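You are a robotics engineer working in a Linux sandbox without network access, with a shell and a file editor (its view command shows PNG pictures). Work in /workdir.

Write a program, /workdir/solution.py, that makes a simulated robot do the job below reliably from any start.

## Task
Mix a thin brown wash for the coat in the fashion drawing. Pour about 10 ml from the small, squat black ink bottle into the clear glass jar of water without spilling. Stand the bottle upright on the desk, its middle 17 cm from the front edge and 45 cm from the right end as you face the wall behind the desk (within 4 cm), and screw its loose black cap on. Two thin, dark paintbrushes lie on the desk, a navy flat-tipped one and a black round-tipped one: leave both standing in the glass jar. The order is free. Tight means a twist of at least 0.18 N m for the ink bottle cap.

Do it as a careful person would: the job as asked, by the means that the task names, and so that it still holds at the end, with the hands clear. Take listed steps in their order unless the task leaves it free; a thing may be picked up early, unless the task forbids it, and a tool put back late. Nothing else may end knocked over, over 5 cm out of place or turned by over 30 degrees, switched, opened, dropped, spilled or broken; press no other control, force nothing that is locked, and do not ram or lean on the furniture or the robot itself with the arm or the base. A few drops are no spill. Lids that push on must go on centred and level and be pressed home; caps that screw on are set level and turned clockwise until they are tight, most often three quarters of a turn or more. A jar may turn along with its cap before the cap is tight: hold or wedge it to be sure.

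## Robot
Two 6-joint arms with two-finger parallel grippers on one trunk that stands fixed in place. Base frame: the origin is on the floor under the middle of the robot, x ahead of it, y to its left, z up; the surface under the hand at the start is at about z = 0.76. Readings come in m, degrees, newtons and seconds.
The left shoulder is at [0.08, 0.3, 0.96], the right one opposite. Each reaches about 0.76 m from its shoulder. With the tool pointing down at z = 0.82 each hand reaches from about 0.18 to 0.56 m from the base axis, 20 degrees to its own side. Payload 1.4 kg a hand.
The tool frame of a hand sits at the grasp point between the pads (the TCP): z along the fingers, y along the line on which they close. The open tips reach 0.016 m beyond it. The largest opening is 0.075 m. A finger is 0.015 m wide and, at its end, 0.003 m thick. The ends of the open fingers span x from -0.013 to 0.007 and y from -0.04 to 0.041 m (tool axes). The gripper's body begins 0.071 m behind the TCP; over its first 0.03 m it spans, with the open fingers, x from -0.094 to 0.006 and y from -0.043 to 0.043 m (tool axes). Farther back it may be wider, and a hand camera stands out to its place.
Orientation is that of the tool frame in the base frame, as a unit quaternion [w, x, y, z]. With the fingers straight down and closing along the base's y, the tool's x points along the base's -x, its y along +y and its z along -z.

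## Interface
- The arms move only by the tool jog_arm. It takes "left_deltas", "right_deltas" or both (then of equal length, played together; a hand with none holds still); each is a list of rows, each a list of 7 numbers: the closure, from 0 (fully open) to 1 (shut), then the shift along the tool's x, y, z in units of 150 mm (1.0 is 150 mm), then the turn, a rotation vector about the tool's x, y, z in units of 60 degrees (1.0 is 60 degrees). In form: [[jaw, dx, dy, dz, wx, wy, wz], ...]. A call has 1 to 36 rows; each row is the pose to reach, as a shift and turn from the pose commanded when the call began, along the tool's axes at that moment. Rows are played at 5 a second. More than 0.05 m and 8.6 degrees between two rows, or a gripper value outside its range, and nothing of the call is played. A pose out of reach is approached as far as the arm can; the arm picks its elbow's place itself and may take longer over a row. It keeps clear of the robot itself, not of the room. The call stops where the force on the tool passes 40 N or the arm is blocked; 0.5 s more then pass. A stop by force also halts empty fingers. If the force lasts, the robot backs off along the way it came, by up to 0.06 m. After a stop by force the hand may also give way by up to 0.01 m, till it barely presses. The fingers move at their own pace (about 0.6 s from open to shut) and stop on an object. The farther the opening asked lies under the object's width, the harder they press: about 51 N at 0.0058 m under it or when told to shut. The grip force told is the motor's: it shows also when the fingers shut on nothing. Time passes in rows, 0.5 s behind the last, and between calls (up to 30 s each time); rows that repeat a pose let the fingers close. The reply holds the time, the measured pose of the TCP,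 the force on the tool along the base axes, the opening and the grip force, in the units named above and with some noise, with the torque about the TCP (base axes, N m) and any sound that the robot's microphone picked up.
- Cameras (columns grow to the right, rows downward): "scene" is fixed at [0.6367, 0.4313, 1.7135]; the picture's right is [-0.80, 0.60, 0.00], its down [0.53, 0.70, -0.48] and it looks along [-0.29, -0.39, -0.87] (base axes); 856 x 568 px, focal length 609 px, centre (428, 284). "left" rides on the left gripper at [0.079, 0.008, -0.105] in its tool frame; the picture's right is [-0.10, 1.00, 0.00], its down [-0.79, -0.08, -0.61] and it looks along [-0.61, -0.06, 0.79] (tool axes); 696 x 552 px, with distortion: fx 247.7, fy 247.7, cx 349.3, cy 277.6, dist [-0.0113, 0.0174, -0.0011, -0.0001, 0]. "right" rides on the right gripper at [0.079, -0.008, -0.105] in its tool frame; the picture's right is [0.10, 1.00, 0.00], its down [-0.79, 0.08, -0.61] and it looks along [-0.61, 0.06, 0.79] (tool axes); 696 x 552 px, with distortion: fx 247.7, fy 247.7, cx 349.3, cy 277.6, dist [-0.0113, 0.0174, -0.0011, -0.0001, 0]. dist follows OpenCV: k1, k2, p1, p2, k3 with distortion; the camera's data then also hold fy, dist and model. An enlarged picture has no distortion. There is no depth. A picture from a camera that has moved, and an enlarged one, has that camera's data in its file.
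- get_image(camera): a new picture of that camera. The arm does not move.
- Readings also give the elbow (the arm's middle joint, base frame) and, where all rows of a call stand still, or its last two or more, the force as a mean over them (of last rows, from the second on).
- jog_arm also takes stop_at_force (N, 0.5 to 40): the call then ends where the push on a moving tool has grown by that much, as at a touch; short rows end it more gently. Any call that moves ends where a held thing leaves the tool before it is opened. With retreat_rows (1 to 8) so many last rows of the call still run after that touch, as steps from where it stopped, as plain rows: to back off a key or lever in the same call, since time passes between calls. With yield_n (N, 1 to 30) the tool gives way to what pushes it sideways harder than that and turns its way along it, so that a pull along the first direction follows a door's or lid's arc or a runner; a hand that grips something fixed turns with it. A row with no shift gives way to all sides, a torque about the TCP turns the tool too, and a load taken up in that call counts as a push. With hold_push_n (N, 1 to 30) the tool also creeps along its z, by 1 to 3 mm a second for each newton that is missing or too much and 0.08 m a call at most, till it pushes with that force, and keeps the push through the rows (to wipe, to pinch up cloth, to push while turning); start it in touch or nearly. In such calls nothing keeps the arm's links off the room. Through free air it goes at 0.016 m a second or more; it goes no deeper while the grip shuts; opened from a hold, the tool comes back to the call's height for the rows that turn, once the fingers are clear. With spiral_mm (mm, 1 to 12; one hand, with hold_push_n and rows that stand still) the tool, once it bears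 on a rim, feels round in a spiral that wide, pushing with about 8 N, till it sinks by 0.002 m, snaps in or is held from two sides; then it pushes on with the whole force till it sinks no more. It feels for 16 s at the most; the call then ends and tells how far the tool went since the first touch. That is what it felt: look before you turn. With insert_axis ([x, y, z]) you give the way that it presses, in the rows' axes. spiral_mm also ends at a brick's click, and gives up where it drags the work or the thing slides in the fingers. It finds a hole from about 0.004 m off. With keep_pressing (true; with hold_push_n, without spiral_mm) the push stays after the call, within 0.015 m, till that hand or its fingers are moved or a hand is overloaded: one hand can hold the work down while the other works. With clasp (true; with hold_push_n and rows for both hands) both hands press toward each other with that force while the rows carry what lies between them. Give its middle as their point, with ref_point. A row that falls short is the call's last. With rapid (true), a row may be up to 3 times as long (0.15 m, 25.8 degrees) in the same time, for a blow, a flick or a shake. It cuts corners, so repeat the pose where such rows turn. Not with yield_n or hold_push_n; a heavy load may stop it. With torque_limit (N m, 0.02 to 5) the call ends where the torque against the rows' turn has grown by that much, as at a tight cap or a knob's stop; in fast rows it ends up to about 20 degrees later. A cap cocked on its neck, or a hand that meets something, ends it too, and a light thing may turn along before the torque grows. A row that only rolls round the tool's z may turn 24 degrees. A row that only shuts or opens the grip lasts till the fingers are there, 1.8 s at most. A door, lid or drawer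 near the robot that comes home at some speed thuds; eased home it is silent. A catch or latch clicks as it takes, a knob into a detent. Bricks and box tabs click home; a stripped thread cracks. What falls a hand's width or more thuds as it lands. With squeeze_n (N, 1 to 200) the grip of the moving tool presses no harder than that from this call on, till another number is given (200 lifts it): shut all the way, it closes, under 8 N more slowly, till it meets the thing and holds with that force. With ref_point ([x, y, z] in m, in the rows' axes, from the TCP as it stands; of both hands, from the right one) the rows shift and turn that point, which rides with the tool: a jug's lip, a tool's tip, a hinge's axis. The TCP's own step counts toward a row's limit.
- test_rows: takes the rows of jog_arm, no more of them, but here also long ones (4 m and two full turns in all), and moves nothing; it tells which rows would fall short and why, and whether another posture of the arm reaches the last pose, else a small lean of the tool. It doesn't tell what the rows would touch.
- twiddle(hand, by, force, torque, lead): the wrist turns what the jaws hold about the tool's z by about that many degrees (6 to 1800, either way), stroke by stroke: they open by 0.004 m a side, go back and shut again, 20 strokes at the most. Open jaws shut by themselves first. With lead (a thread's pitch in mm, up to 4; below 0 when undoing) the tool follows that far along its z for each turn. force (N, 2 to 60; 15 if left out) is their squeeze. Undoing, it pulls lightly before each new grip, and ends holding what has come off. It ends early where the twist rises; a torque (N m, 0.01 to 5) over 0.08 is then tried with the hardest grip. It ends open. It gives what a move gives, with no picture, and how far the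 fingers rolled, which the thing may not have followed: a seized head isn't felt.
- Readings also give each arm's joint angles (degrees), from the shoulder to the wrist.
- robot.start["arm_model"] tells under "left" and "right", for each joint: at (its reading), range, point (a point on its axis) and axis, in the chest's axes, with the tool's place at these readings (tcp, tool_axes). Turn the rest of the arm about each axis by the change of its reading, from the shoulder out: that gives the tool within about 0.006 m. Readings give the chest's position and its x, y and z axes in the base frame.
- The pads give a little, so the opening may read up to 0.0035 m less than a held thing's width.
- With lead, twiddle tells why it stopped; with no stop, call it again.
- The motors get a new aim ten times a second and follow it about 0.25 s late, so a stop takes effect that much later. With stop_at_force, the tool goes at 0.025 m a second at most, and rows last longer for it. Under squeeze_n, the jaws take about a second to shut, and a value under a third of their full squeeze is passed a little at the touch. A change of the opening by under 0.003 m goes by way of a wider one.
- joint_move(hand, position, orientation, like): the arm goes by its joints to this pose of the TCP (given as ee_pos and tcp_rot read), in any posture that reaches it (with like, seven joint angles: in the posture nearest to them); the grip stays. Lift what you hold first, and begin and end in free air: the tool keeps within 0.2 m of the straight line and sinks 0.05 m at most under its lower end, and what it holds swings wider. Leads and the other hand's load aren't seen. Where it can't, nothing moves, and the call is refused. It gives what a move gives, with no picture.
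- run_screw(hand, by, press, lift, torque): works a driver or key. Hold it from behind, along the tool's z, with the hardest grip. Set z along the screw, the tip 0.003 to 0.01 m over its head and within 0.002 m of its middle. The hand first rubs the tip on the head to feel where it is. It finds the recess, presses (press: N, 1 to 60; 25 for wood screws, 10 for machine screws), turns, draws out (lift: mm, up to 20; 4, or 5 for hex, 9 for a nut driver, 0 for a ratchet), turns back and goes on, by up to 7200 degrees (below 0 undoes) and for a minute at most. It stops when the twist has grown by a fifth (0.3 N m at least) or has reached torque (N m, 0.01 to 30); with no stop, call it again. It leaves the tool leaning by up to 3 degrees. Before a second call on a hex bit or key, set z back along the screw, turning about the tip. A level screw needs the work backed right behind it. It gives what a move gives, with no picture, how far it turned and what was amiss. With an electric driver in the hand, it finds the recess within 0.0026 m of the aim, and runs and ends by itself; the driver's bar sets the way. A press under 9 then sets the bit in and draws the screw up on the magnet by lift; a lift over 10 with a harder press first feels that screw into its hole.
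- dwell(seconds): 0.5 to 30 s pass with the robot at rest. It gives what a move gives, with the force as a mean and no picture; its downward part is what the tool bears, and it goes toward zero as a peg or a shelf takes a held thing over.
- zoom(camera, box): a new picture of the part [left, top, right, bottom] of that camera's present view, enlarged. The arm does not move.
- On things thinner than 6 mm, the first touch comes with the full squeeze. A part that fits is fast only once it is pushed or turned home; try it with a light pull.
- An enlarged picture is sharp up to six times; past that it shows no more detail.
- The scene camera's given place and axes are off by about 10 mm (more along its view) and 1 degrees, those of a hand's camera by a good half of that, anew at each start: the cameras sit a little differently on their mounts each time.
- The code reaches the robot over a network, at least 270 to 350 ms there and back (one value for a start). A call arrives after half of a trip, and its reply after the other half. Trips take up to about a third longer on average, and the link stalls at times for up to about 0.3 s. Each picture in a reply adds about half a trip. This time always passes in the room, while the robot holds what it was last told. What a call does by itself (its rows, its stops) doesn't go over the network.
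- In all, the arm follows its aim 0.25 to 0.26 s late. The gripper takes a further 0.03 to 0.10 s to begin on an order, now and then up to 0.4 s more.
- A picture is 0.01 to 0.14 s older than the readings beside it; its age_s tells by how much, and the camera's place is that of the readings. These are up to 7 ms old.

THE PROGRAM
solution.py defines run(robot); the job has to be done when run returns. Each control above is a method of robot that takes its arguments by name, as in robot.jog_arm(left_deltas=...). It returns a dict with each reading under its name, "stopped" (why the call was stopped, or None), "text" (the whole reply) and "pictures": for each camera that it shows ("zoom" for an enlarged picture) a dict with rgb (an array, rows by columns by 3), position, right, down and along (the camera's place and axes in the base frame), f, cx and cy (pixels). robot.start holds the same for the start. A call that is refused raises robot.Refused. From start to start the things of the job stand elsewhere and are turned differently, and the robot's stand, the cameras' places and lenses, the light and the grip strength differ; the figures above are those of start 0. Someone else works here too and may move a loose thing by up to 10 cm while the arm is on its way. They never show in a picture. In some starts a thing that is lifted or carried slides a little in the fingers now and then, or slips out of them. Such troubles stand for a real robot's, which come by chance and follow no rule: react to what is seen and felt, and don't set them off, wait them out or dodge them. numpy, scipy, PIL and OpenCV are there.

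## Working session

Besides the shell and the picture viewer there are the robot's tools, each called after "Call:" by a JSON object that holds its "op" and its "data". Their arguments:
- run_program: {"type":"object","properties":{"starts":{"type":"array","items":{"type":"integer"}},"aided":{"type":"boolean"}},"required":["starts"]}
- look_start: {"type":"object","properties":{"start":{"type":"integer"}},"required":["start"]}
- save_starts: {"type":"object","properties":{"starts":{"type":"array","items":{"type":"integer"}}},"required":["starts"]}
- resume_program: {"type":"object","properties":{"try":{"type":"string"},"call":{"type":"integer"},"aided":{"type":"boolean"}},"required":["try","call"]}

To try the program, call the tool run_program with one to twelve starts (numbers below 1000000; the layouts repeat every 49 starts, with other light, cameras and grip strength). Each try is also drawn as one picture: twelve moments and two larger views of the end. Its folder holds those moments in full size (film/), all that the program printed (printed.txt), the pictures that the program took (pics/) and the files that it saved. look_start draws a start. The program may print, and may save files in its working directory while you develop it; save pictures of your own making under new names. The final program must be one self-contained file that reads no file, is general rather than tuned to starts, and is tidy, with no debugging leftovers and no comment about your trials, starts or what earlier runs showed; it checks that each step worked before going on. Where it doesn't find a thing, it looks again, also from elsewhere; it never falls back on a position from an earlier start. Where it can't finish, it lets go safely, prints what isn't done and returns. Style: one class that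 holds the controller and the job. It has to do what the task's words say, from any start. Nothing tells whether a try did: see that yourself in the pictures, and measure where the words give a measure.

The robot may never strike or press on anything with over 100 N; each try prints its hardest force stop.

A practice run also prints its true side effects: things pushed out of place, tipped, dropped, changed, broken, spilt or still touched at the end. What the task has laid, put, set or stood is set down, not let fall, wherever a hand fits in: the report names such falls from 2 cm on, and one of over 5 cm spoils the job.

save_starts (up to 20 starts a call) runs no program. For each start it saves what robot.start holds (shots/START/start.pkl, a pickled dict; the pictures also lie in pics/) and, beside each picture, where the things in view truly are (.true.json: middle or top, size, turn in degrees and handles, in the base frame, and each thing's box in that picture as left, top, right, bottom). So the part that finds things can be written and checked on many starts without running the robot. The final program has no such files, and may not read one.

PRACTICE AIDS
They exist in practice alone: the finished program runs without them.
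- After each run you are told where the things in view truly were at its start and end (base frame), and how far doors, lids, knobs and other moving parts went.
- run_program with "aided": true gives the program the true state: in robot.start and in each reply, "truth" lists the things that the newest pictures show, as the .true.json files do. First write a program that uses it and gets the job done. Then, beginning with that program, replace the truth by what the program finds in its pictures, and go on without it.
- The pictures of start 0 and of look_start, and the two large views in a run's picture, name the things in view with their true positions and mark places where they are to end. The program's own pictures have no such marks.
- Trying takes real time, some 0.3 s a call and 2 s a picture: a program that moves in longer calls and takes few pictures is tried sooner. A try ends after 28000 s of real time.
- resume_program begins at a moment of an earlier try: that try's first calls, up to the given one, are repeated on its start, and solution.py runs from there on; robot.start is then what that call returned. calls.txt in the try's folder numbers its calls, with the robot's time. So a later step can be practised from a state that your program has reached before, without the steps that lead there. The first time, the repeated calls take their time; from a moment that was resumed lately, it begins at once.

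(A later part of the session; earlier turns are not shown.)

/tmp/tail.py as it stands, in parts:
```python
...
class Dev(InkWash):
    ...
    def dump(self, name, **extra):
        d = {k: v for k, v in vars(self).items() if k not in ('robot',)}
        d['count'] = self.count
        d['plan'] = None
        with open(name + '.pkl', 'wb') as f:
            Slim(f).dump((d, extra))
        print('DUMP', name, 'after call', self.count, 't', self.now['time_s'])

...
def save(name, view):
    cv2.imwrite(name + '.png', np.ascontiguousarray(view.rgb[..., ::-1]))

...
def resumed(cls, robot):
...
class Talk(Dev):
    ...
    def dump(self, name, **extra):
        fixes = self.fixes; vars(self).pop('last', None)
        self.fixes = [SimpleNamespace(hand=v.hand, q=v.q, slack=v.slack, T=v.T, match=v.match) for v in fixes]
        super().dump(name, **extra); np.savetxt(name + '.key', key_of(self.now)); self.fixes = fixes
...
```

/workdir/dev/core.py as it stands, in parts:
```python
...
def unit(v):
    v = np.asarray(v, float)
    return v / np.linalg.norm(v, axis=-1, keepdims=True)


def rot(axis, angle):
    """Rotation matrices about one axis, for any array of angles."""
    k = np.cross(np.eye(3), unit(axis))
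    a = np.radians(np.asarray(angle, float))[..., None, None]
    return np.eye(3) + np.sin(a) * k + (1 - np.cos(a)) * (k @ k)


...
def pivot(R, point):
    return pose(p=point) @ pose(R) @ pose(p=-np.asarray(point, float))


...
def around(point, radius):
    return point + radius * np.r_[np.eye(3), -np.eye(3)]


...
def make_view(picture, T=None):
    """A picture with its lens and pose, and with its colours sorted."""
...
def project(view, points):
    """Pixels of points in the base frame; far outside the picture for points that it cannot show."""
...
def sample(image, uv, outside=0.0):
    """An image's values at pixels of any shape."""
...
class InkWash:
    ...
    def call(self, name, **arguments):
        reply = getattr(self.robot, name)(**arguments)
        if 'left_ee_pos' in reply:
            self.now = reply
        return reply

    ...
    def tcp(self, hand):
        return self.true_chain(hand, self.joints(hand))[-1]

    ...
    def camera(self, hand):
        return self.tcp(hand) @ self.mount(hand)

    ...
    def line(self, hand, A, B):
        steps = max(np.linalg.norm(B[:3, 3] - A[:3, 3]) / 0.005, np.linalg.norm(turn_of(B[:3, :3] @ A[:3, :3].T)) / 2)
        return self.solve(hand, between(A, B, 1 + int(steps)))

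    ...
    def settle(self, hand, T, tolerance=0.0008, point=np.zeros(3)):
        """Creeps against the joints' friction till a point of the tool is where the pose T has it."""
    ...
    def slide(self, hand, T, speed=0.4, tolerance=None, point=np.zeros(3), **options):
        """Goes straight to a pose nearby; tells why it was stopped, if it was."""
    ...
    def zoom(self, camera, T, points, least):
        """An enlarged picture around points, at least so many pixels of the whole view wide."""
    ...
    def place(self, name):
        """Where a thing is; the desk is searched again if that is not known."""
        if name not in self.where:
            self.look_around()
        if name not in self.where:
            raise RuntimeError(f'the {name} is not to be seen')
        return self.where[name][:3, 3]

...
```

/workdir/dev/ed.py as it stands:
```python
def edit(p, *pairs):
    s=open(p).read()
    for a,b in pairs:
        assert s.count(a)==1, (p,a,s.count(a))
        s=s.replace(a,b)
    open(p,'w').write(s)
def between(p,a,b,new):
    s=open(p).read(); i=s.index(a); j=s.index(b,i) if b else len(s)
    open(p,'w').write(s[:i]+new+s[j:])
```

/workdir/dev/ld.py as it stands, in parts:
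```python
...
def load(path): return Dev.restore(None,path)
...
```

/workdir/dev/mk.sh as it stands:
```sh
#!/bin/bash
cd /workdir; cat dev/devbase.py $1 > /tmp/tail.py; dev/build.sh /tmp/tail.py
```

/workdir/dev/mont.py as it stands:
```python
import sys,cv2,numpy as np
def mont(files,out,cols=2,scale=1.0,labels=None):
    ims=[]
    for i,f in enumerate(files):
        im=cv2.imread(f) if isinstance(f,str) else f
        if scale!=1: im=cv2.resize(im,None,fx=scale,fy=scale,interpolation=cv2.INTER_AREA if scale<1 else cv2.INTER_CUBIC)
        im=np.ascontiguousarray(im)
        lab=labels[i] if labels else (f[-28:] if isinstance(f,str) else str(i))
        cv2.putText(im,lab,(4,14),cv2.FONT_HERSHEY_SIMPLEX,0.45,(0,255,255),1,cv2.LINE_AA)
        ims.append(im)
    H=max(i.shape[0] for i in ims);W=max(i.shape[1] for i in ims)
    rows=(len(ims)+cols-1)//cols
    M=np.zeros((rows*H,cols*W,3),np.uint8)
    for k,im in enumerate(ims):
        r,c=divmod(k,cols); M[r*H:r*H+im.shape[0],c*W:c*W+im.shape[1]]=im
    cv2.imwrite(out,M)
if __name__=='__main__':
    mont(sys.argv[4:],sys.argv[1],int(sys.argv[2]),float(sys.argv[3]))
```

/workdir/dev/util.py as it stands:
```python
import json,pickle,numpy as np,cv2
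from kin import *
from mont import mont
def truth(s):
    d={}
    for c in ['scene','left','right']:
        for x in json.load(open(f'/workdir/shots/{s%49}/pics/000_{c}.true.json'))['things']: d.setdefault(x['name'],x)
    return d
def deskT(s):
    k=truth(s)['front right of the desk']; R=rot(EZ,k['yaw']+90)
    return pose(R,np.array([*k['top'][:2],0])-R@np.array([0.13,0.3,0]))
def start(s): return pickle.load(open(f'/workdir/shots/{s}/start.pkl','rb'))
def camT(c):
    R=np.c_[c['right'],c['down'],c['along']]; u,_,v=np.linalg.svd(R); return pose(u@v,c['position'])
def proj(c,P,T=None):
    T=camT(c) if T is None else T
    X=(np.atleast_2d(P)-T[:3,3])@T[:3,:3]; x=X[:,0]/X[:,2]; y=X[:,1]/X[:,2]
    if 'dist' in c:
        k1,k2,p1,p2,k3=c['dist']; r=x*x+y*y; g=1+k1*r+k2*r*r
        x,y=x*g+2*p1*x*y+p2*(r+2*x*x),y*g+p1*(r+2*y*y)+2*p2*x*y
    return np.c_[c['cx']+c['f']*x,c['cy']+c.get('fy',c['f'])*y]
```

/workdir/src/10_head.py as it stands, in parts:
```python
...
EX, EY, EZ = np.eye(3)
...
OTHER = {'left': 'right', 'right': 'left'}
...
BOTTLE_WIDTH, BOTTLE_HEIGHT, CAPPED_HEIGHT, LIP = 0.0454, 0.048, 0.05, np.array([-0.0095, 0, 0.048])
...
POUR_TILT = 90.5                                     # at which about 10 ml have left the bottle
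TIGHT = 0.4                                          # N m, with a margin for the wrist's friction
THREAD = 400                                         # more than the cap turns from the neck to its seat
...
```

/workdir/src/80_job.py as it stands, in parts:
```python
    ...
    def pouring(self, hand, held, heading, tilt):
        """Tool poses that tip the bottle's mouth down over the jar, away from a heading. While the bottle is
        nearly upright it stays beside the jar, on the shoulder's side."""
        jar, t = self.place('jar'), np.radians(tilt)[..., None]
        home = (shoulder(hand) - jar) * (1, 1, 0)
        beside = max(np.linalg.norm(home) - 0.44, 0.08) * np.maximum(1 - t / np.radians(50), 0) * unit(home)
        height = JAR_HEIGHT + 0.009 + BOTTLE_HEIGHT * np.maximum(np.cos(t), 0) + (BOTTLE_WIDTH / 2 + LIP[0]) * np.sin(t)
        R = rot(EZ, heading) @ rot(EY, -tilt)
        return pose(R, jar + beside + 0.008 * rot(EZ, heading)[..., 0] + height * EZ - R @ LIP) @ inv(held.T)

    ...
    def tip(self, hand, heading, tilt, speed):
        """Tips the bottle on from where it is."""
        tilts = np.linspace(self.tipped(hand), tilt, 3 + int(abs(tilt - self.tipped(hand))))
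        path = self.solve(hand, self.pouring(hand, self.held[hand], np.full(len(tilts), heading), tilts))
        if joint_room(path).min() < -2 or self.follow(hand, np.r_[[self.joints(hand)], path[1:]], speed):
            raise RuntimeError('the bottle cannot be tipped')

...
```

View /workdir/view/a.png

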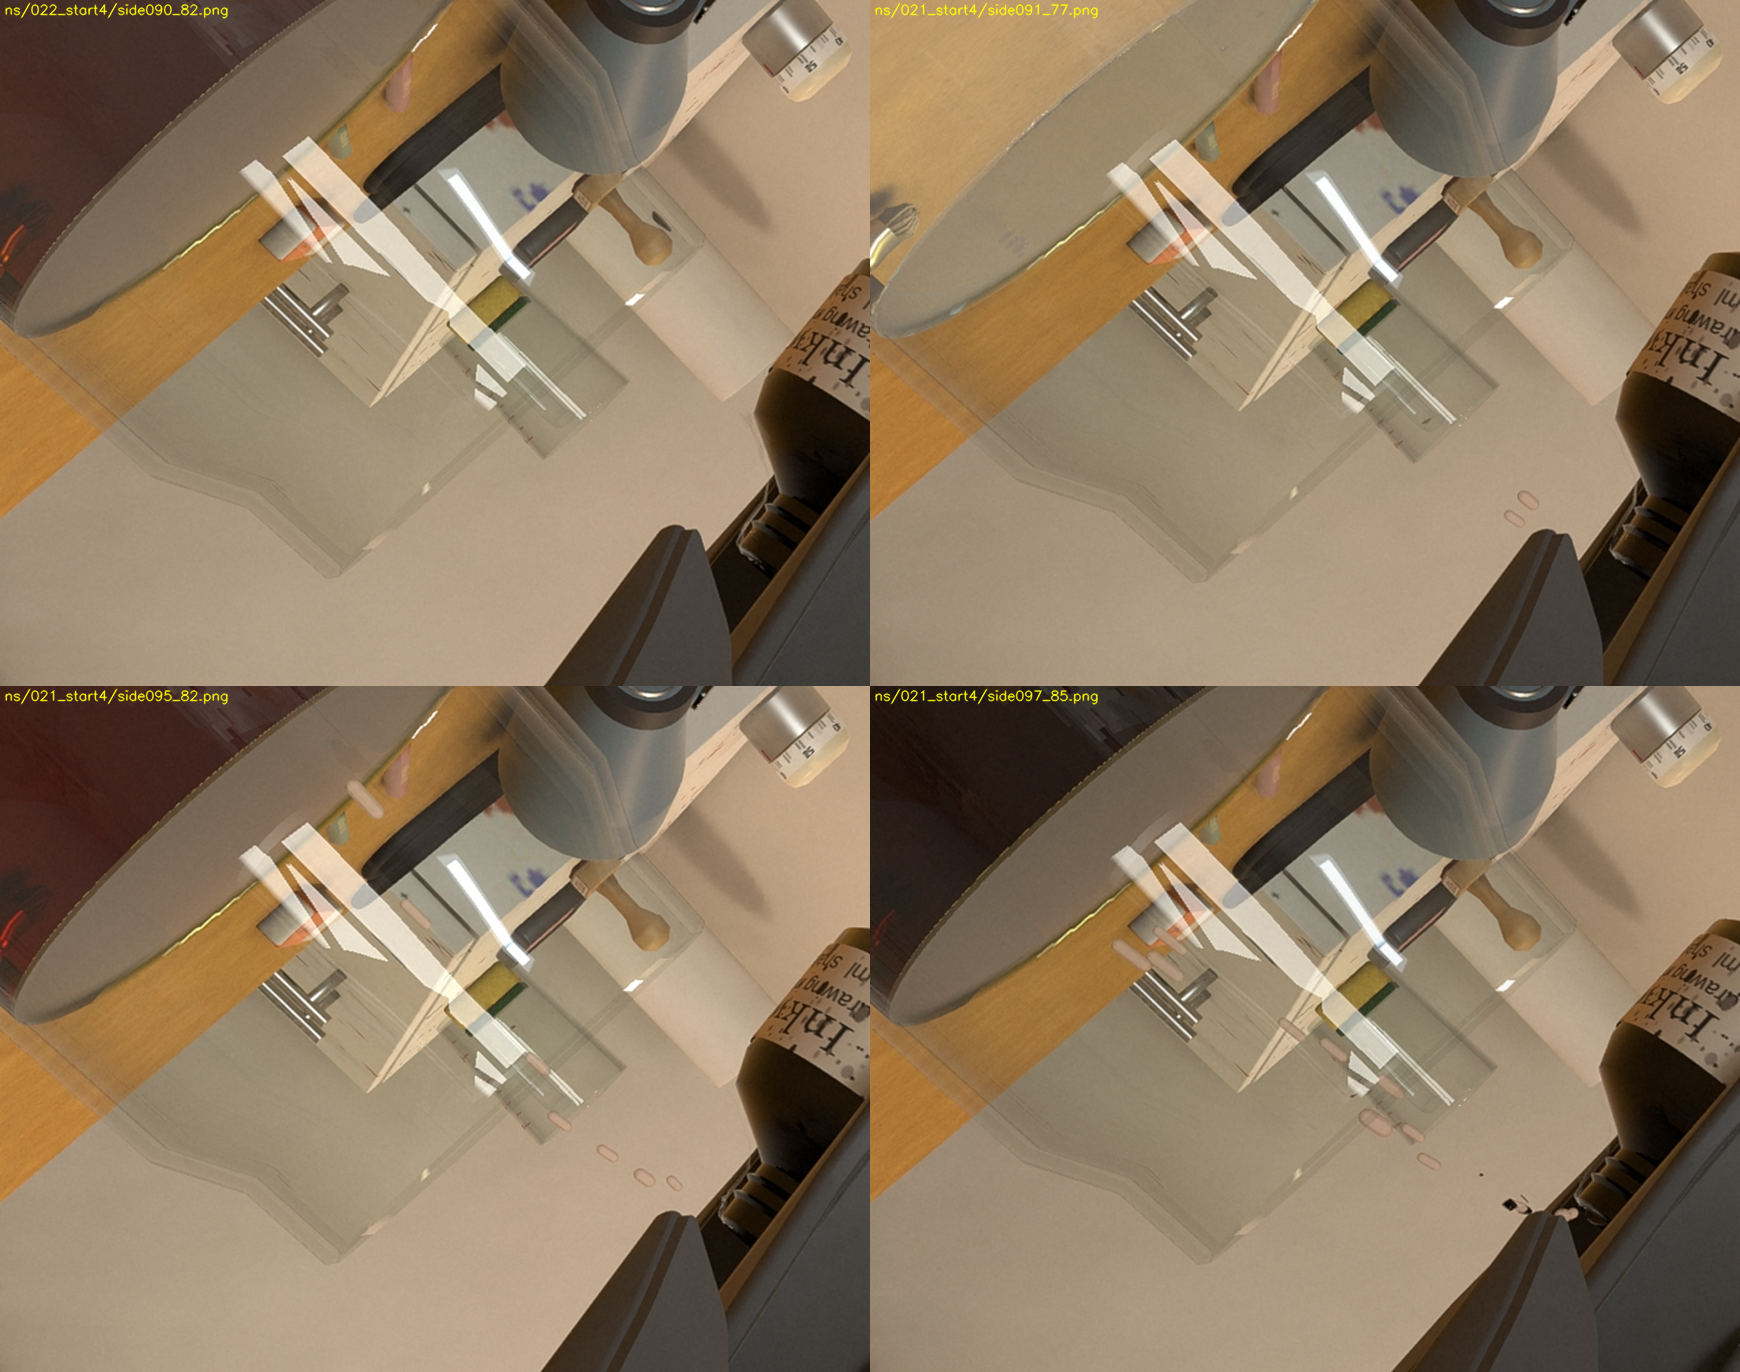

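```bash
cd /workdir && cat > /tmp/v.py <<'EOF'
import cv2,numpy as np,sys
sys.path.insert(0,'/workdir/dev')
from mont import mont
fs=['runs/022_start4/side090_82.png','runs/021_start4/side087_70.png','runs/021_start4/side095_82.png','runs/021_start4/side105_d5.png']
ims=[]
for f in fs:
    im=cv2.imread(f)[120:480,440:696]
    ims.append(im)
mont(ims,'view/a.png',4,1.8,fs)
EOF
dev/py /tmp/v.py; ls runs/022_start4/film runs/022_start4/pics
```

```text
runs/022_start4/film:
00_170s.png
01_170s.png
02_183s.png
03_183s.png
04_183s.png
05_195s.png
06_195s.png
07_206s.png
08_206s.png
09_206s.png
10_212s.png
11_212s.png

runs/022_start4/pics:
110_zoom.json
110_zoom.png
117_zoom.json
117_zoom.png
```

View /workdir/view/a.png

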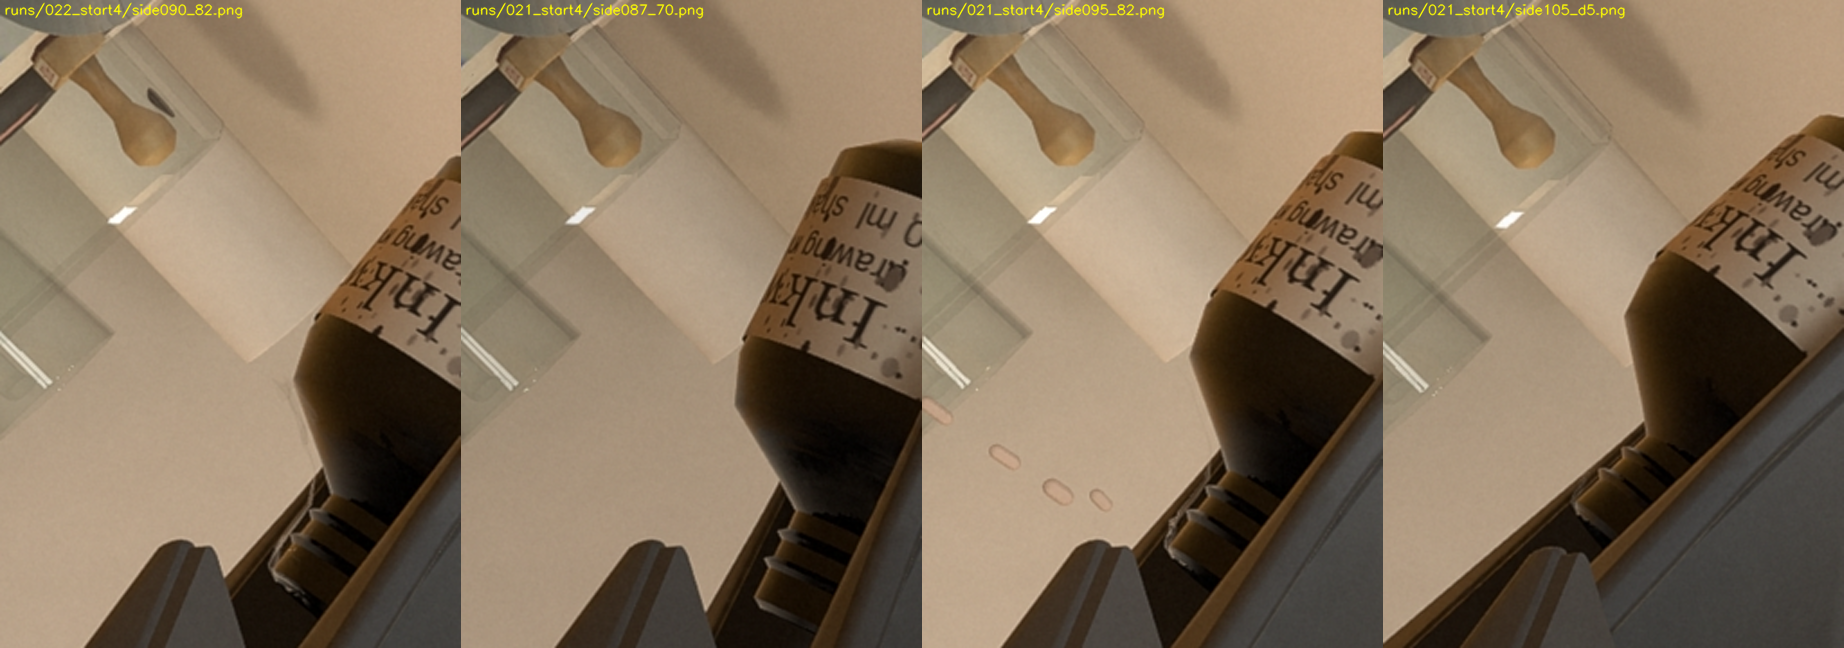

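View /workdir/runs/022_start4/film.png

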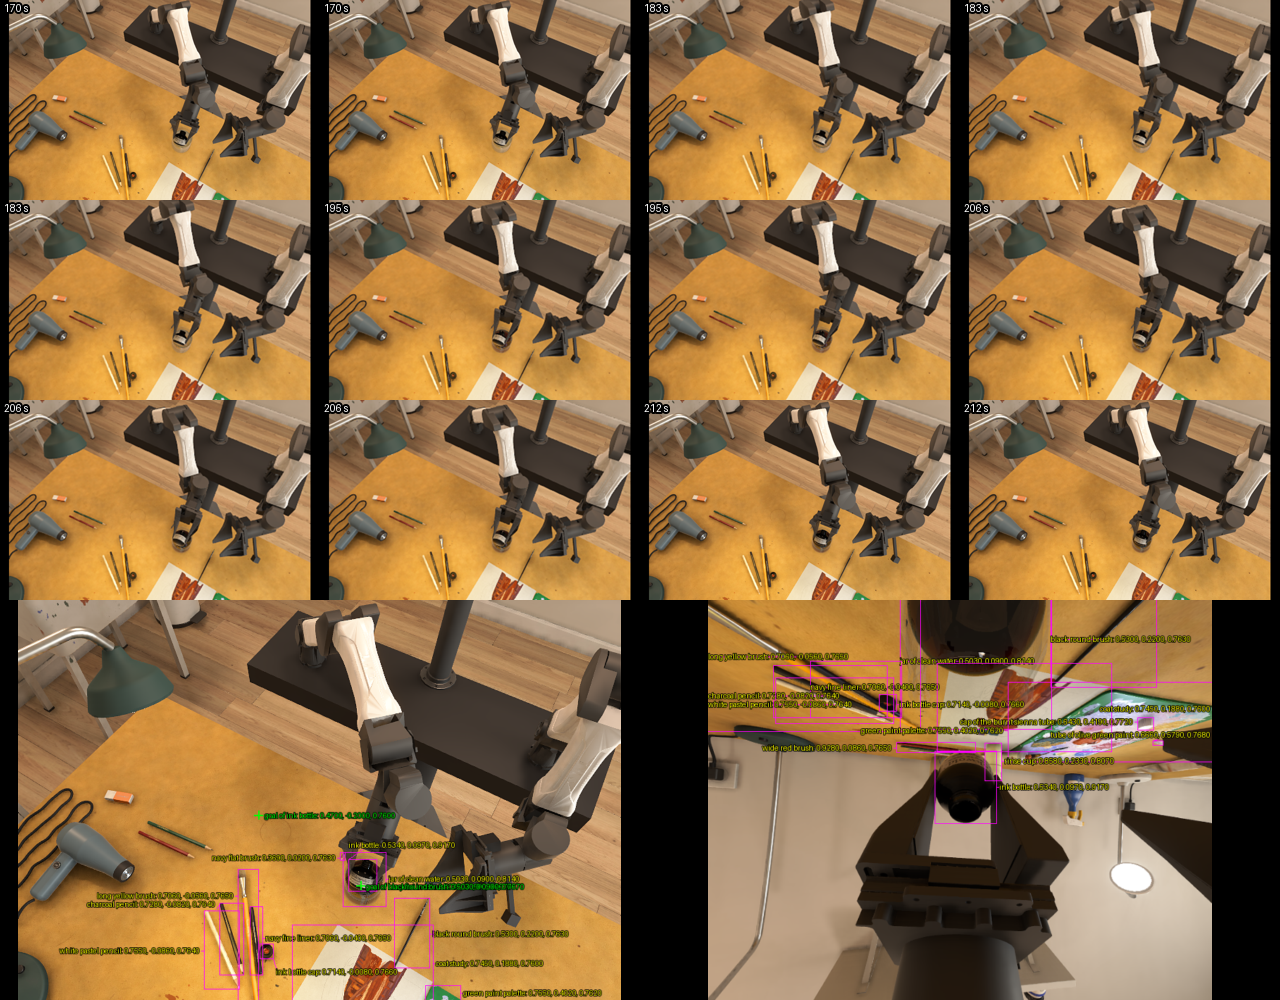

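```bash
cd /workdir && python3 - <<'EOF'
import sys; sys.path.insert(0,'dev')
from ed import *
edit('src/80_job.py',("jar + beside + 0.008 * rot(EZ, heading)[..., 0] + height * EZ - R @ LIP","jar + beside - OVERHANG * rot(EZ, heading)[..., 0] + height * EZ - R @ LIP"))
edit('src/10_head.py',("TIGHT = 0.4 ","OVERHANG = 0.01                                      # the lip passes the jar's middle, as ink creeps back under it\nTIGHT = 0.35"))
EOF
cat > dev/e8.py <<'EOF'

def run(robot):
    job, ex = resumed(Talk, robot); hand, heading = ex['hand'], ex['heading']; o = OTHER[hand]
    def snap(tag):
        v = job.zoom(o, job.camera(o), around(job.place('jar') + 0.125 * EZ + 0.015 * rot(EZ, heading)[:, 0], 0.045), 116); save('side%03d_%s' % (job.count, tag), v)
    job.tip(hand, heading, 60, 0.3)
    job.tip(hand, heading, 70, 0.3)
    job.settle(hand, job.pouring(hand, job.held[hand], heading, np.array(70.0)), 0.0015)
    for a in (76, 77, 78, 79, 80, 81.5, 83, 85, 87, 89, 90.5):
        job.tip(hand, heading, a, 0.04); snap(str(a))
    job.call('dwell', seconds=3); snap('d')
    job.tip(hand, heading, 50, 0.6)
EOF
dev/mk.sh dev/e8.py
```

```text
built
```

Call:
{"op": "resume_program", "data": {"try": "020_start4", "call": 84}}

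```text
start 4: the program ran to its end; ended at 239 s after 28 calls; force stops 0; side effects: ink tipped; ink is still touched; something was spilt; picture: runs/023_start4/film.png
truly, at the start (base frame, m): ink bottle middle [0.491, -0.372, 0.784], turned 77.0 degrees; jar of clean water middle [0.503, 0.09, 0.814], turned 42.0 degrees; front right of the desk top [0.43, -0.35, 0.76], turned -90.0 degrees; navy flat brush middle [0.369, 0.02, 0.763], turned -90.0 degrees; black round brush middle [0.53, 0.22, 0.763], turned 90.0 degrees; green sketching pencil middle [0.605, -0.314, 0.764], turned 7.0 degrees; blunt red pencil middle [0.637, -0.325, 0.764], turned 6.0 degrees; eraser middle [0.6, -0.5, 0.766], turned -70.0 degrees; cap of the olive green tube middle [0.613, 0.589, 0.775], turned -101.0 degrees; coat study middle [0.745, 0.188, 0.76], its own corners [[0.598, 0.295, 0.76], [0.595, 0.085, 0.76], [0.892, 0.081, 0.76], [0.895, 0.291, 0.76]], 100% lying open; hair dryer middle [0.785, -0.421, 0.787], turned -91.0 degrees; green paint palette middle [0.755, 0.402, 0.762], turned -91.0 degrees; tube of olive green paint middle [0.666, 0.579, 0.768], turned -101.0 degrees; long yellow brush middle [0.706, -0.056, 0.765], turned 132.0 degrees; charcoal pencil middle [0.728, -0.082, 0.764], turned -37.0 degrees; navy fine liner middle [0.706, -0.04, 0.765], turned -48.0 degrees
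truly, at the end (base frame, m): ink bottle middle [0.517, 0.094, 0.916], turned -155.0 degrees; jar of clean water middle [0.503, 0.09, 0.814], turned 42.0 degrees; front right of the desk top [0.43, -0.35, 0.76], turned -90.0 degrees; navy flat brush middle [0.369, 0.02, 0.763], turned -90.0 degrees; black round brush middle [0.53, 0.22, 0.763], turned 90.0 degrees; ink bottle cap middle [0.714, -0.008, 0.766], turned -90.0 degrees; cap of the burnt sienna tube middle [0.643, 0.419, 0.772], turned -90.0 degrees; navy fine liner middle [0.706, -0.04, 0.765], turned -48.0 degrees; long yellow brush middle [0.706, -0.056, 0.765], turned 132.0 degrees; coat study middle [0.745, 0.188, 0.76], its own corners [[0.598, 0.295, 0.76], [0.595, 0.085, 0.76], [0.892, 0.081, 0.76], [0.895, 0.291, 0.76]], 100% lying open; charcoal pencil middle [0.728, -0.082, 0.764], turned -37.0 degrees; white pastel pencil middle [0.755, -0.086, 0.764], turned -30.0 degrees; green paint palette middle [0.755, 0.402, 0.762], turned -91.0 degrees; rinse cup middle [0.858, 0.233, 0.807], turned -90.0 degrees; tube of olive green paint middle [0.666, 0.579, 0.768], turned -101.0 degrees; tube of burnt sienna paint middle [0.91, 0.282, 0.776], turned -118.0 degrees
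resuming /workdir/runs/020_start4/tipped084.key 0.00040000000000006697
[85 173s] tip (np.float64(7.5), 60, 0.3) 59.6 lip [ -9.5  -1.6 150.7]
[86 176s] tip (np.float64(7.5), 70, 0.3) 69.6 lip [-10.4  -1.8 144.7]
[88 187s] tip (np.float64(7.5), 76, 0.04) 75.9 lip [-11.1  -1.2 141.8]
[90 190s] tip (np.float64(7.5), 77, 0.04) 77.1 lip [ -9.4  -1.6 141.8]
[92 194s] tip (np.float64(7.5), 78, 0.04) 77.7 lip [-10.6  -2.1 140.2]
[94 198s] tip (np.float64(7.5), 79, 0.04) 78.5 lip [-10.8  -2.  138.7]
[96 201s] tip (np.float64(7.5), 80, 0.04) 80.0 lip [-10.5  -2.4 136.8]
[98 205s] tip (np.float64(7.5), 81.5, 0.04) 81.2 lip [-10.   -2.2 136.3]
[100 210s] tip (np.float64(7.5), 83, 0.04) 82.7 lip [-10.6  -2.  134.6]
[102 215s] tip (np.float64(7.5), 85, 0.04) 84.6 lip [-10.2  -1.  133.4]
[104 220s] tip (np.float64(7.5), 87, 0.04) 86.8 lip [-10.2  -2.4 132.4]
[106 225s] tip (np.float64(7.5), 89, 0.04) 88.8 lip [ -9.6  -1.7 132.3]
[108 229s] tip (np.float64(7.5), 90.5, 0.04) 90.2 lip [-10.5  -2.3 129. ]
[112 239s] tip (np.float64(7.5), 50, 0.6) 50.6 lip [-11.3  -0.4 161.2]
```

```bash
cd /workdir; dev/py dev/mont.py view/a.png 4 0.66 runs/023_start4/side*.png
```

```text
(no output)
```

View /workdir/view/a.png

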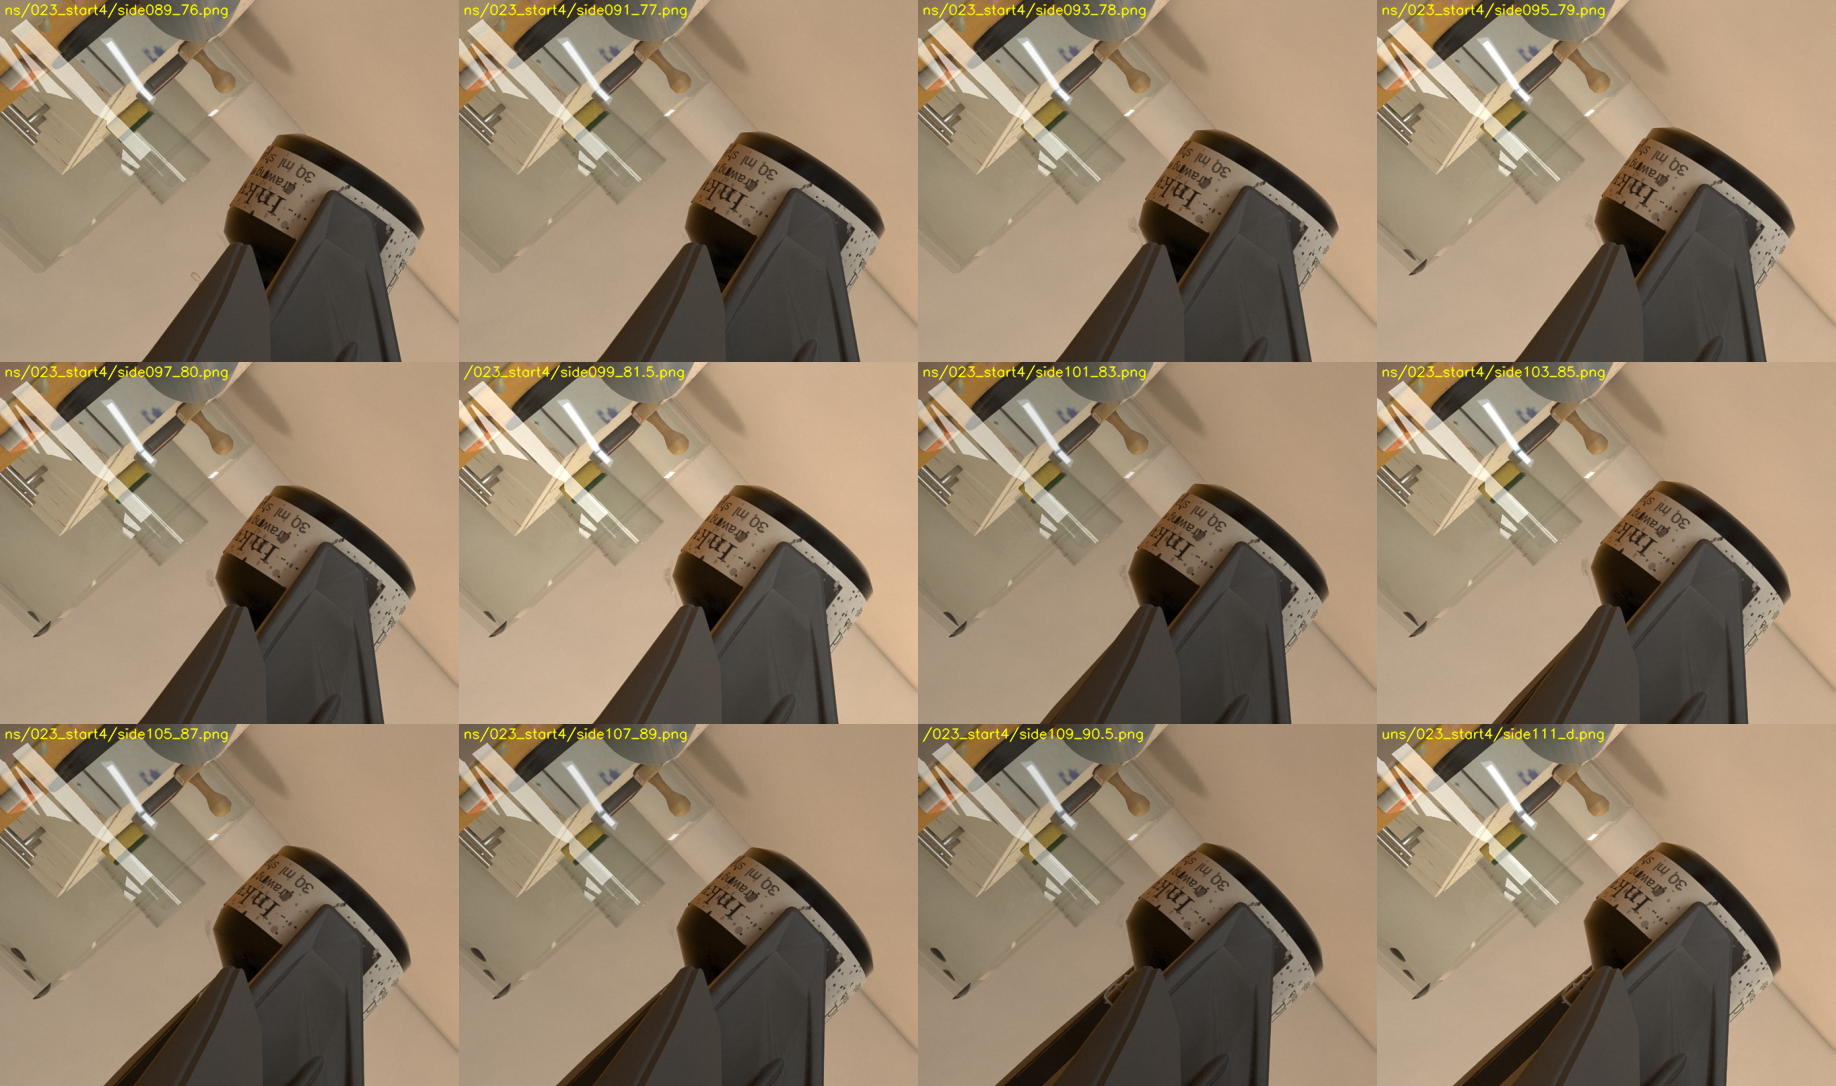

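```bash
cd /workdir && python3 - <<'EOF'
import sys; sys.path.insert(0,'dev')
from ed import *
edit('src/80_job.py',("JAR_HEIGHT + 0.009 + BOTTLE_HEIGHT","JAR_HEIGHT + 0.006 + BOTTLE_HEIGHT"))
edit('src/10_head.py',("OVERHANG = 0.01 ","OVERHANG = -0.003"))
EOF
cat > dev/e8.py <<'EOF'

def run(robot):
    job, ex = resumed(Talk, robot); hand, heading = ex['hand'], ex['heading']; o = OTHER[hand]
    P = job.place('jar') + 0.125 * EZ
    C = job.camera(o); d = unit(P - C[:3, 3]); want = C[:3, :3] @ unit([0, -0.35, 1])
    ax = np.cross(want, d); print('turn', np.degrees(np.arcsin(np.linalg.norm(ax))))
    job.slide(o, pivot(rot(ax, np.degrees(np.arcsin(np.linalg.norm(ax)))), C[:3, 3]) @ job.tcp(o))
    job.tip(hand, heading, 68, 0.3)
    job.settle(hand, job.pouring(hand, job.held[hand], heading, np.array(68.0)), 0.0015)
    v = job.zoom(o, job.camera(o), around(job.place('jar') + 0.1 * EZ, 0.055), 116); save('side000', v)
    job.dump('tipped%03d' % job.count, hand=hand, heading=heading)
    uv = project(make_view(job.lenses[o], job.camera(o)), job.place('jar') + 0.105 * EZ)
    box = [int(x) for x in np.r_[uv - (80, 63), uv + (80, 63)]]
    job.tip(hand, heading, POUR_TILT, 0.5)
    got = [(robot.zoom(camera=o, box=box)) for k in range(9)]
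    job.call('dwell', seconds=3)
    got.append(robot.zoom(camera=o, box=box))
    job.tip(hand, heading, 50, 0.6)
    got.append(robot.zoom(camera=o, box=box))
    for k, r in enumerate(got): cv2.imwrite('side%03d_%.1f.png' % (k + 1, r.get('time_s', 0)), r['pictures']['zoom']['rgb'][..., ::-1])
EOF
dev/mk.sh dev/e8.py
```

```text
built
```

Call:
{"op": "resume_program", "data": {"try": "020_start4", "call": 84}}

```text
start 4: the program ran to its end; ended at 197 s after 17 calls; force stops 0; side effects: ink tipped; ink is still touched; picture: runs/024_start4/film.png
truly, at the start (base frame, m): ink bottle middle [0.491, -0.372, 0.784], turned 77.0 degrees; jar of clean water middle [0.503, 0.09, 0.814], turned 42.0 degrees; front right of the desk top [0.43, -0.35, 0.76], turned -90.0 degrees; navy flat brush middle [0.369, 0.02, 0.763], turned -90.0 degrees; black round brush middle [0.53, 0.22, 0.763], turned 90.0 degrees; green sketching pencil middle [0.605, -0.314, 0.764], turned 7.0 degrees; blunt red pencil middle [0.637, -0.325, 0.764], turned 6.0 degrees; eraser middle [0.6, -0.5, 0.766], turned -70.0 degrees; cap of the olive green tube middle [0.613, 0.589, 0.775], turned -101.0 degrees; coat study middle [0.745, 0.188, 0.76], its own corners [[0.598, 0.295, 0.76], [0.595, 0.085, 0.76], [0.892, 0.081, 0.76], [0.895, 0.291, 0.76]], 100% lying open; hair dryer middle [0.785, -0.421, 0.787], turned -91.0 degrees; green paint palette middle [0.755, 0.402, 0.762], turned -91.0 degrees; tube of olive green paint middle [0.666, 0.579, 0.768], turned -101.0 degrees; long yellow brush middle [0.706, -0.056, 0.765], turned 132.0 degrees; charcoal pencil middle [0.728, -0.082, 0.764], turned -37.0 degrees; navy fine liner middle [0.706, -0.04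, 0.765], turned -48.0 degrees
truly, at the end (base frame, m): ink bottle middle [0.528, 0.098, 0.914], turned -154.0 degrees; jar of clean water middle [0.503, 0.09, 0.814], turned 42.0 degrees; front right of the desk top [0.43, -0.35, 0.76], turned -90.0 degrees; navy flat brush middle [0.369, 0.02, 0.763], turned -90.0 degrees; black round brush middle [0.53, 0.22, 0.763], turned 90.0 degrees; ink bottle cap middle [0.714, -0.008, 0.766], turned -90.0 degrees; navy fine liner middle [0.706, -0.04, 0.765], turned -48.0 degrees; long yellow brush middle [0.706, -0.056, 0.765], turned 132.0 degrees; coat study middle [0.745, 0.188, 0.76], its own corners [[0.598, 0.295, 0.76], [0.595, 0.085, 0.76], [0.892, 0.081, 0.76], [0.895, 0.291, 0.76]], 100% lying open; cap of the burnt sienna tube middle [0.643, 0.419, 0.772], turned -90.0 degrees; charcoal pencil middle [0.728, -0.082, 0.764], turned -37.0 degrees; white pastel pencil middle [0.755, -0.086, 0.764], turned -30.0 degrees; rinse cup middle [0.858, 0.233, 0.807], turned -90.0 degrees; green paint palette middle [0.755, 0.402, 0.762], turned -91.0 degrees; wide red brush middle [0.928, 0.086, 0.765], turned 2.0 degrees; tube of olive green paint middle [0.666, 0.579, 0.768], turned -101.0 degrees
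resuming /workdir/runs/020_start4/tipped084.key 0.00040000000000006697
turn 21.659870940187915
[86 178s] tip (np.float64(7.5), 68, 0.3) 68.0 lip [  4.1  -0.1 144.9]
DUMP tipped087 after call 87 t 177.8
[88 182s] tip (np.float64(7.5), 90.5, 0.5) 90.6 lip [  2.1  -0.1 129.7]
[90 196s] tip (np.float64(7.5), 50, 0.6) 50.5 lip [  0.1   3.2 158.4]
```

```bash
cd /workdir; dev/py dev/mont.py view/a.png 4 0.66 runs/024_start4/side*.png; tail -20 runs/024_start4/calls.txt
```

```text
82 168.2 s jog_arm
83 169.6 s dwell
84 169.9 s zoom
85 174.0 s jog_arm
86 177.8 s jog_arm
87 178.2 s zoom
88 182.2 s jog_arm
89 182.6 s zoom
90 183.1 s zoom
91 183.6 s zoom
92 184.1 s zoom
93 184.6 s zoom
94 185.1 s zoom
95 185.6 s zoom
96 186.1 s zoom
97 186.6 s zoom
98 190.6 s dwell
99 190.9 s zoom
100 196.1 s jog_arm
101 196.4 s zoom
```

View /workdir/view/a.png

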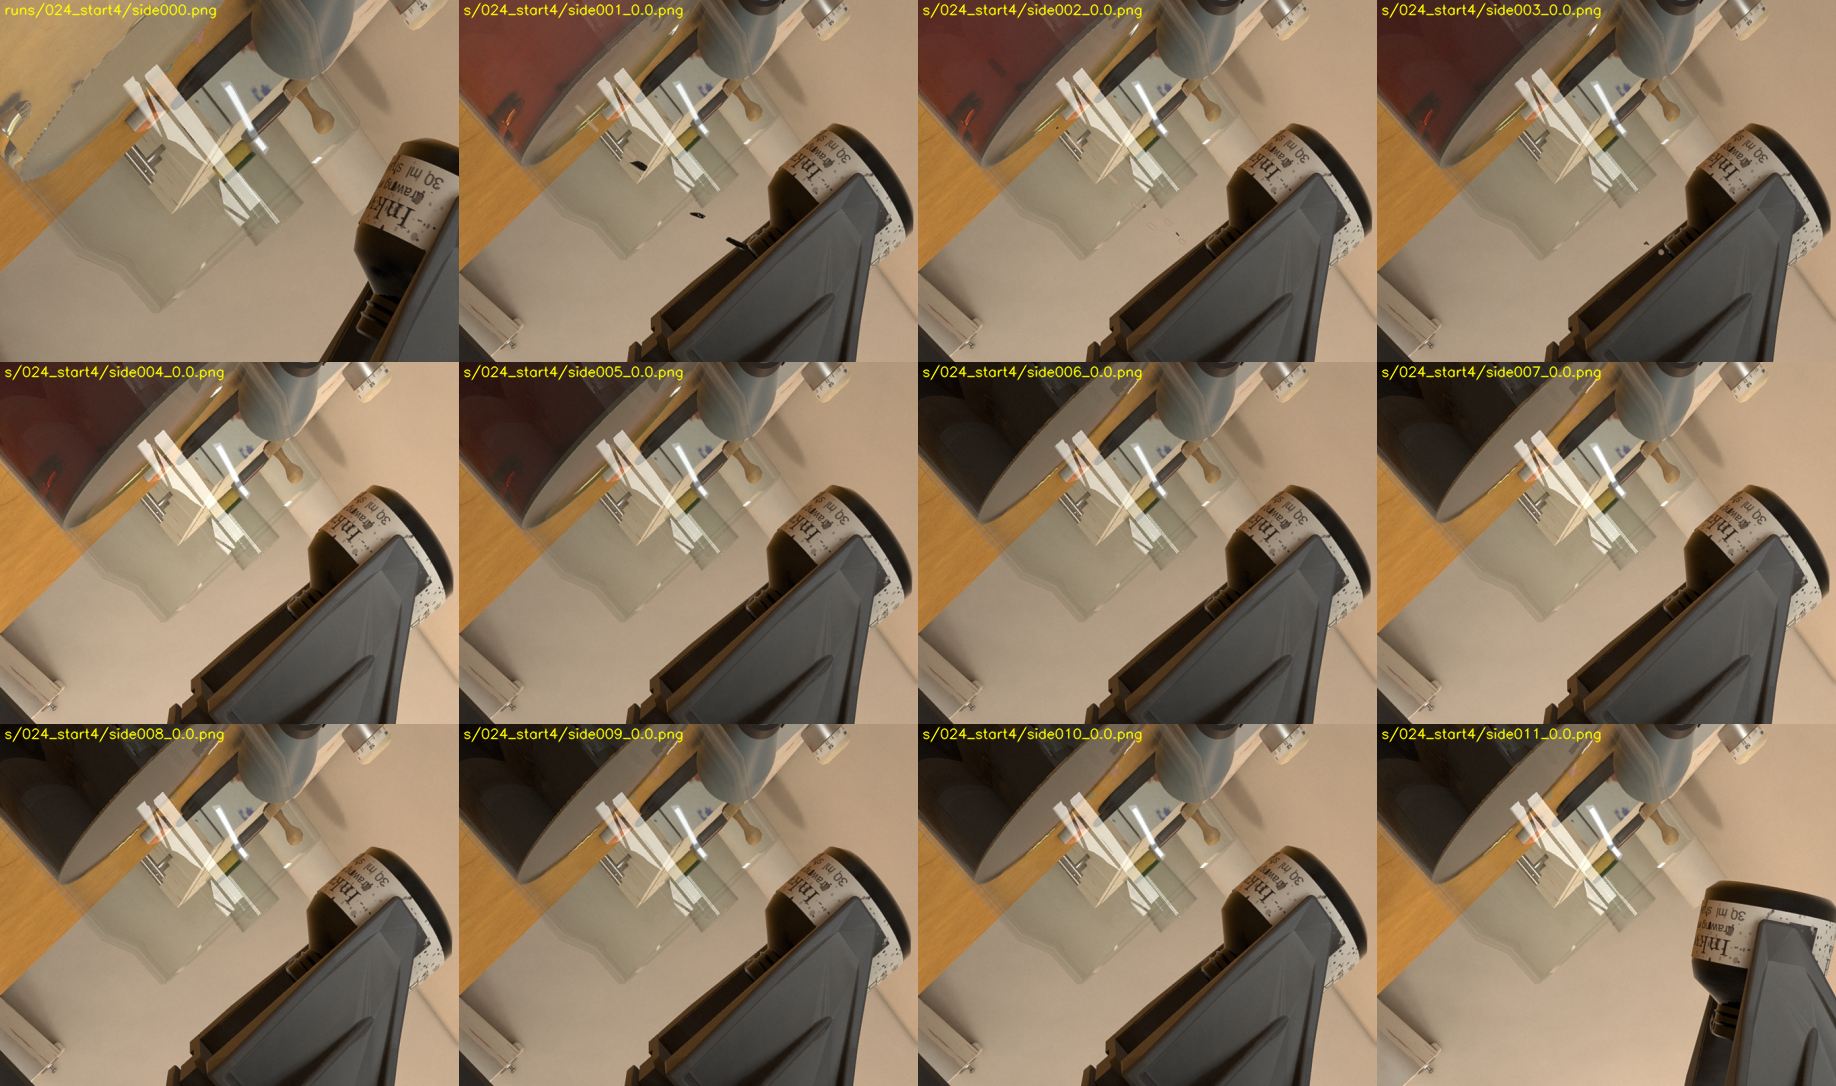

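```bash
cd /workdir && ls runs/024_start4/pics runs/021_start4/pics | head -70; cat runs/024_start4/pics/$(ls runs/024_start4/pics | grep json | tail -1) | head -c 900
```

```text
runs/021_start4/pics:
109_zoom.json
109_zoom.png
112_zoom.json
112_zoom.png
115_zoom.json
115_zoom.png
117_zoom.json
117_zoom.png
120_zoom.json
120_zoom.png
122_zoom.json
122_zoom.png
124_zoom.json
124_zoom.png
127_zoom.json
127_zoom.png
129_zoom.json
129_zoom.png
131_zoom.json
131_zoom.png
134_zoom.json
134_zoom.png
136_zoom.json
136_zoom.png
138_zoom.json
138_zoom.png

runs/024_start4/pics:
110_zoom.json
110_zoom.png
113_zoom.json
113_zoom.png
116_zoom.json
116_zoom.png
117_zoom.json
117_zoom.png
118_zoom.json
118_zoom.png
119_zoom.json
119_zoom.png
120_zoom.json
120_zoom.png
121_zoom.json
121_zoom.png
122_zoom.json
122_zoom.png
123_zoom.json
123_zoom.png
124_zoom.json
124_zoom.png
126_zoom.json
126_zoom.png
129_zoom.json
129_zoom.png
{"position": [0.4603, 0.3464, 0.8511], "right": [0.7789, 0.2, 0.5944], "down": [-0.6264, 0.2957, 0.7213], "along": [-0.0316, -0.9341, 0.3557], "f": 1076.4, "cx": 397.1, "cy": 724.5, "age_s": 0.041}
```

```bash
cd /workdir && cat > dev/t24.py <<'EOF'
# upright, rectified side view of the jar (plane through its axis, facing the camera); args: run pic pic ...
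exec(open('/workdir/dev/ld.py').read())
import json,glob
from mont import mont as M
job,ex=load(glob.glob('/workdir/runs/'+sys.argv[1]+'/tipped*.pkl')[0]); o=OTHER[ex['hand']]
job.now=job.now; C=job.camera(o); jar=job.place('jar'); ims=[]
for f in sys.argv[2:]:
    f='/workdir/runs/'+f
    j=json.load(open(f+'_zoom.json')); j['rgb']=cv2.imread(f+'_zoom.png')[...,::-1]; v=make_view(j,C)
    side=unit(np.cross(EZ,C[:3,3]-jar)); z,x=np.meshgrid(np.arange(0.068,0.040,-0.0001),np.arange(-0.045,0.045,0.0001),indexing='ij')
    im=sample(v.rgb.astype(np.float32),project(v,jar+x[...,None]*side+z[...,None]*EZ))[...,::-1].astype(np.uint8).copy()
    for k in range(0,280,20): cv2.line(im,(0,k),(12,k),(0,255,0)); cv2.line(im,(888,k),(900,k),(0,255,0))
    ims.append(im)
M(ims,'/workdir/view/a.png',2,1.0,sys.argv[2:])
EOF
dev/py dev/t24.py 024_start4 024_start4/pics/113 024_start4/pics/129 024_start4/pics/116 024_start4/pics/119
```

```text
(no output)
```

View /workdir/view/a.png

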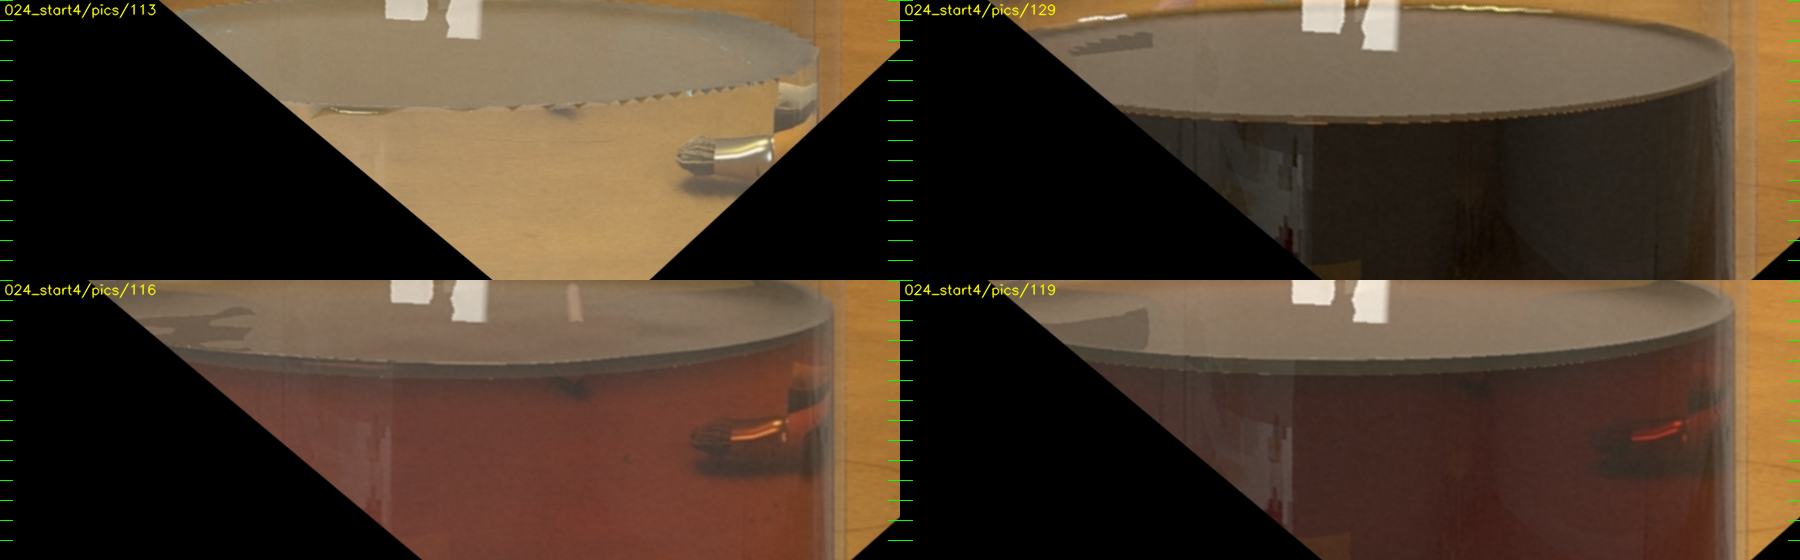

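```bash
cd /workdir && grep -m1 stock runs/017_start4/printed.txt; grep -h -m1 stock runs/017_start*/printed.txt | grep -o 'level.*'; dev/py dev/t24.py 020_start4 021_start4/pics/{109,112,117,120,122,124,127,129,134,138}
```

```text
[58 125s] stock {'jar': [0.506, 0.094, 0.76], 'bottle': [0.498, -0.368, 0.76], 'cap': [0.72, -0.003, 0.76], 'black brush': [0.456, 0.223, 0.762], 'navy brush': [0.472, 0.023, 0.762]} level 0.8225 cap z 1.0
level 0.8219 cap z 1.0
level 0.8219 cap z 1.0
level 0.8226 cap z 1.0
level 0.8221 cap z 1.0
level 0.8224 cap z 1.0
level 0.8225 cap z 1.0
level 0.8230 cap z 1.0
level 0.8223 cap z 1.0
```

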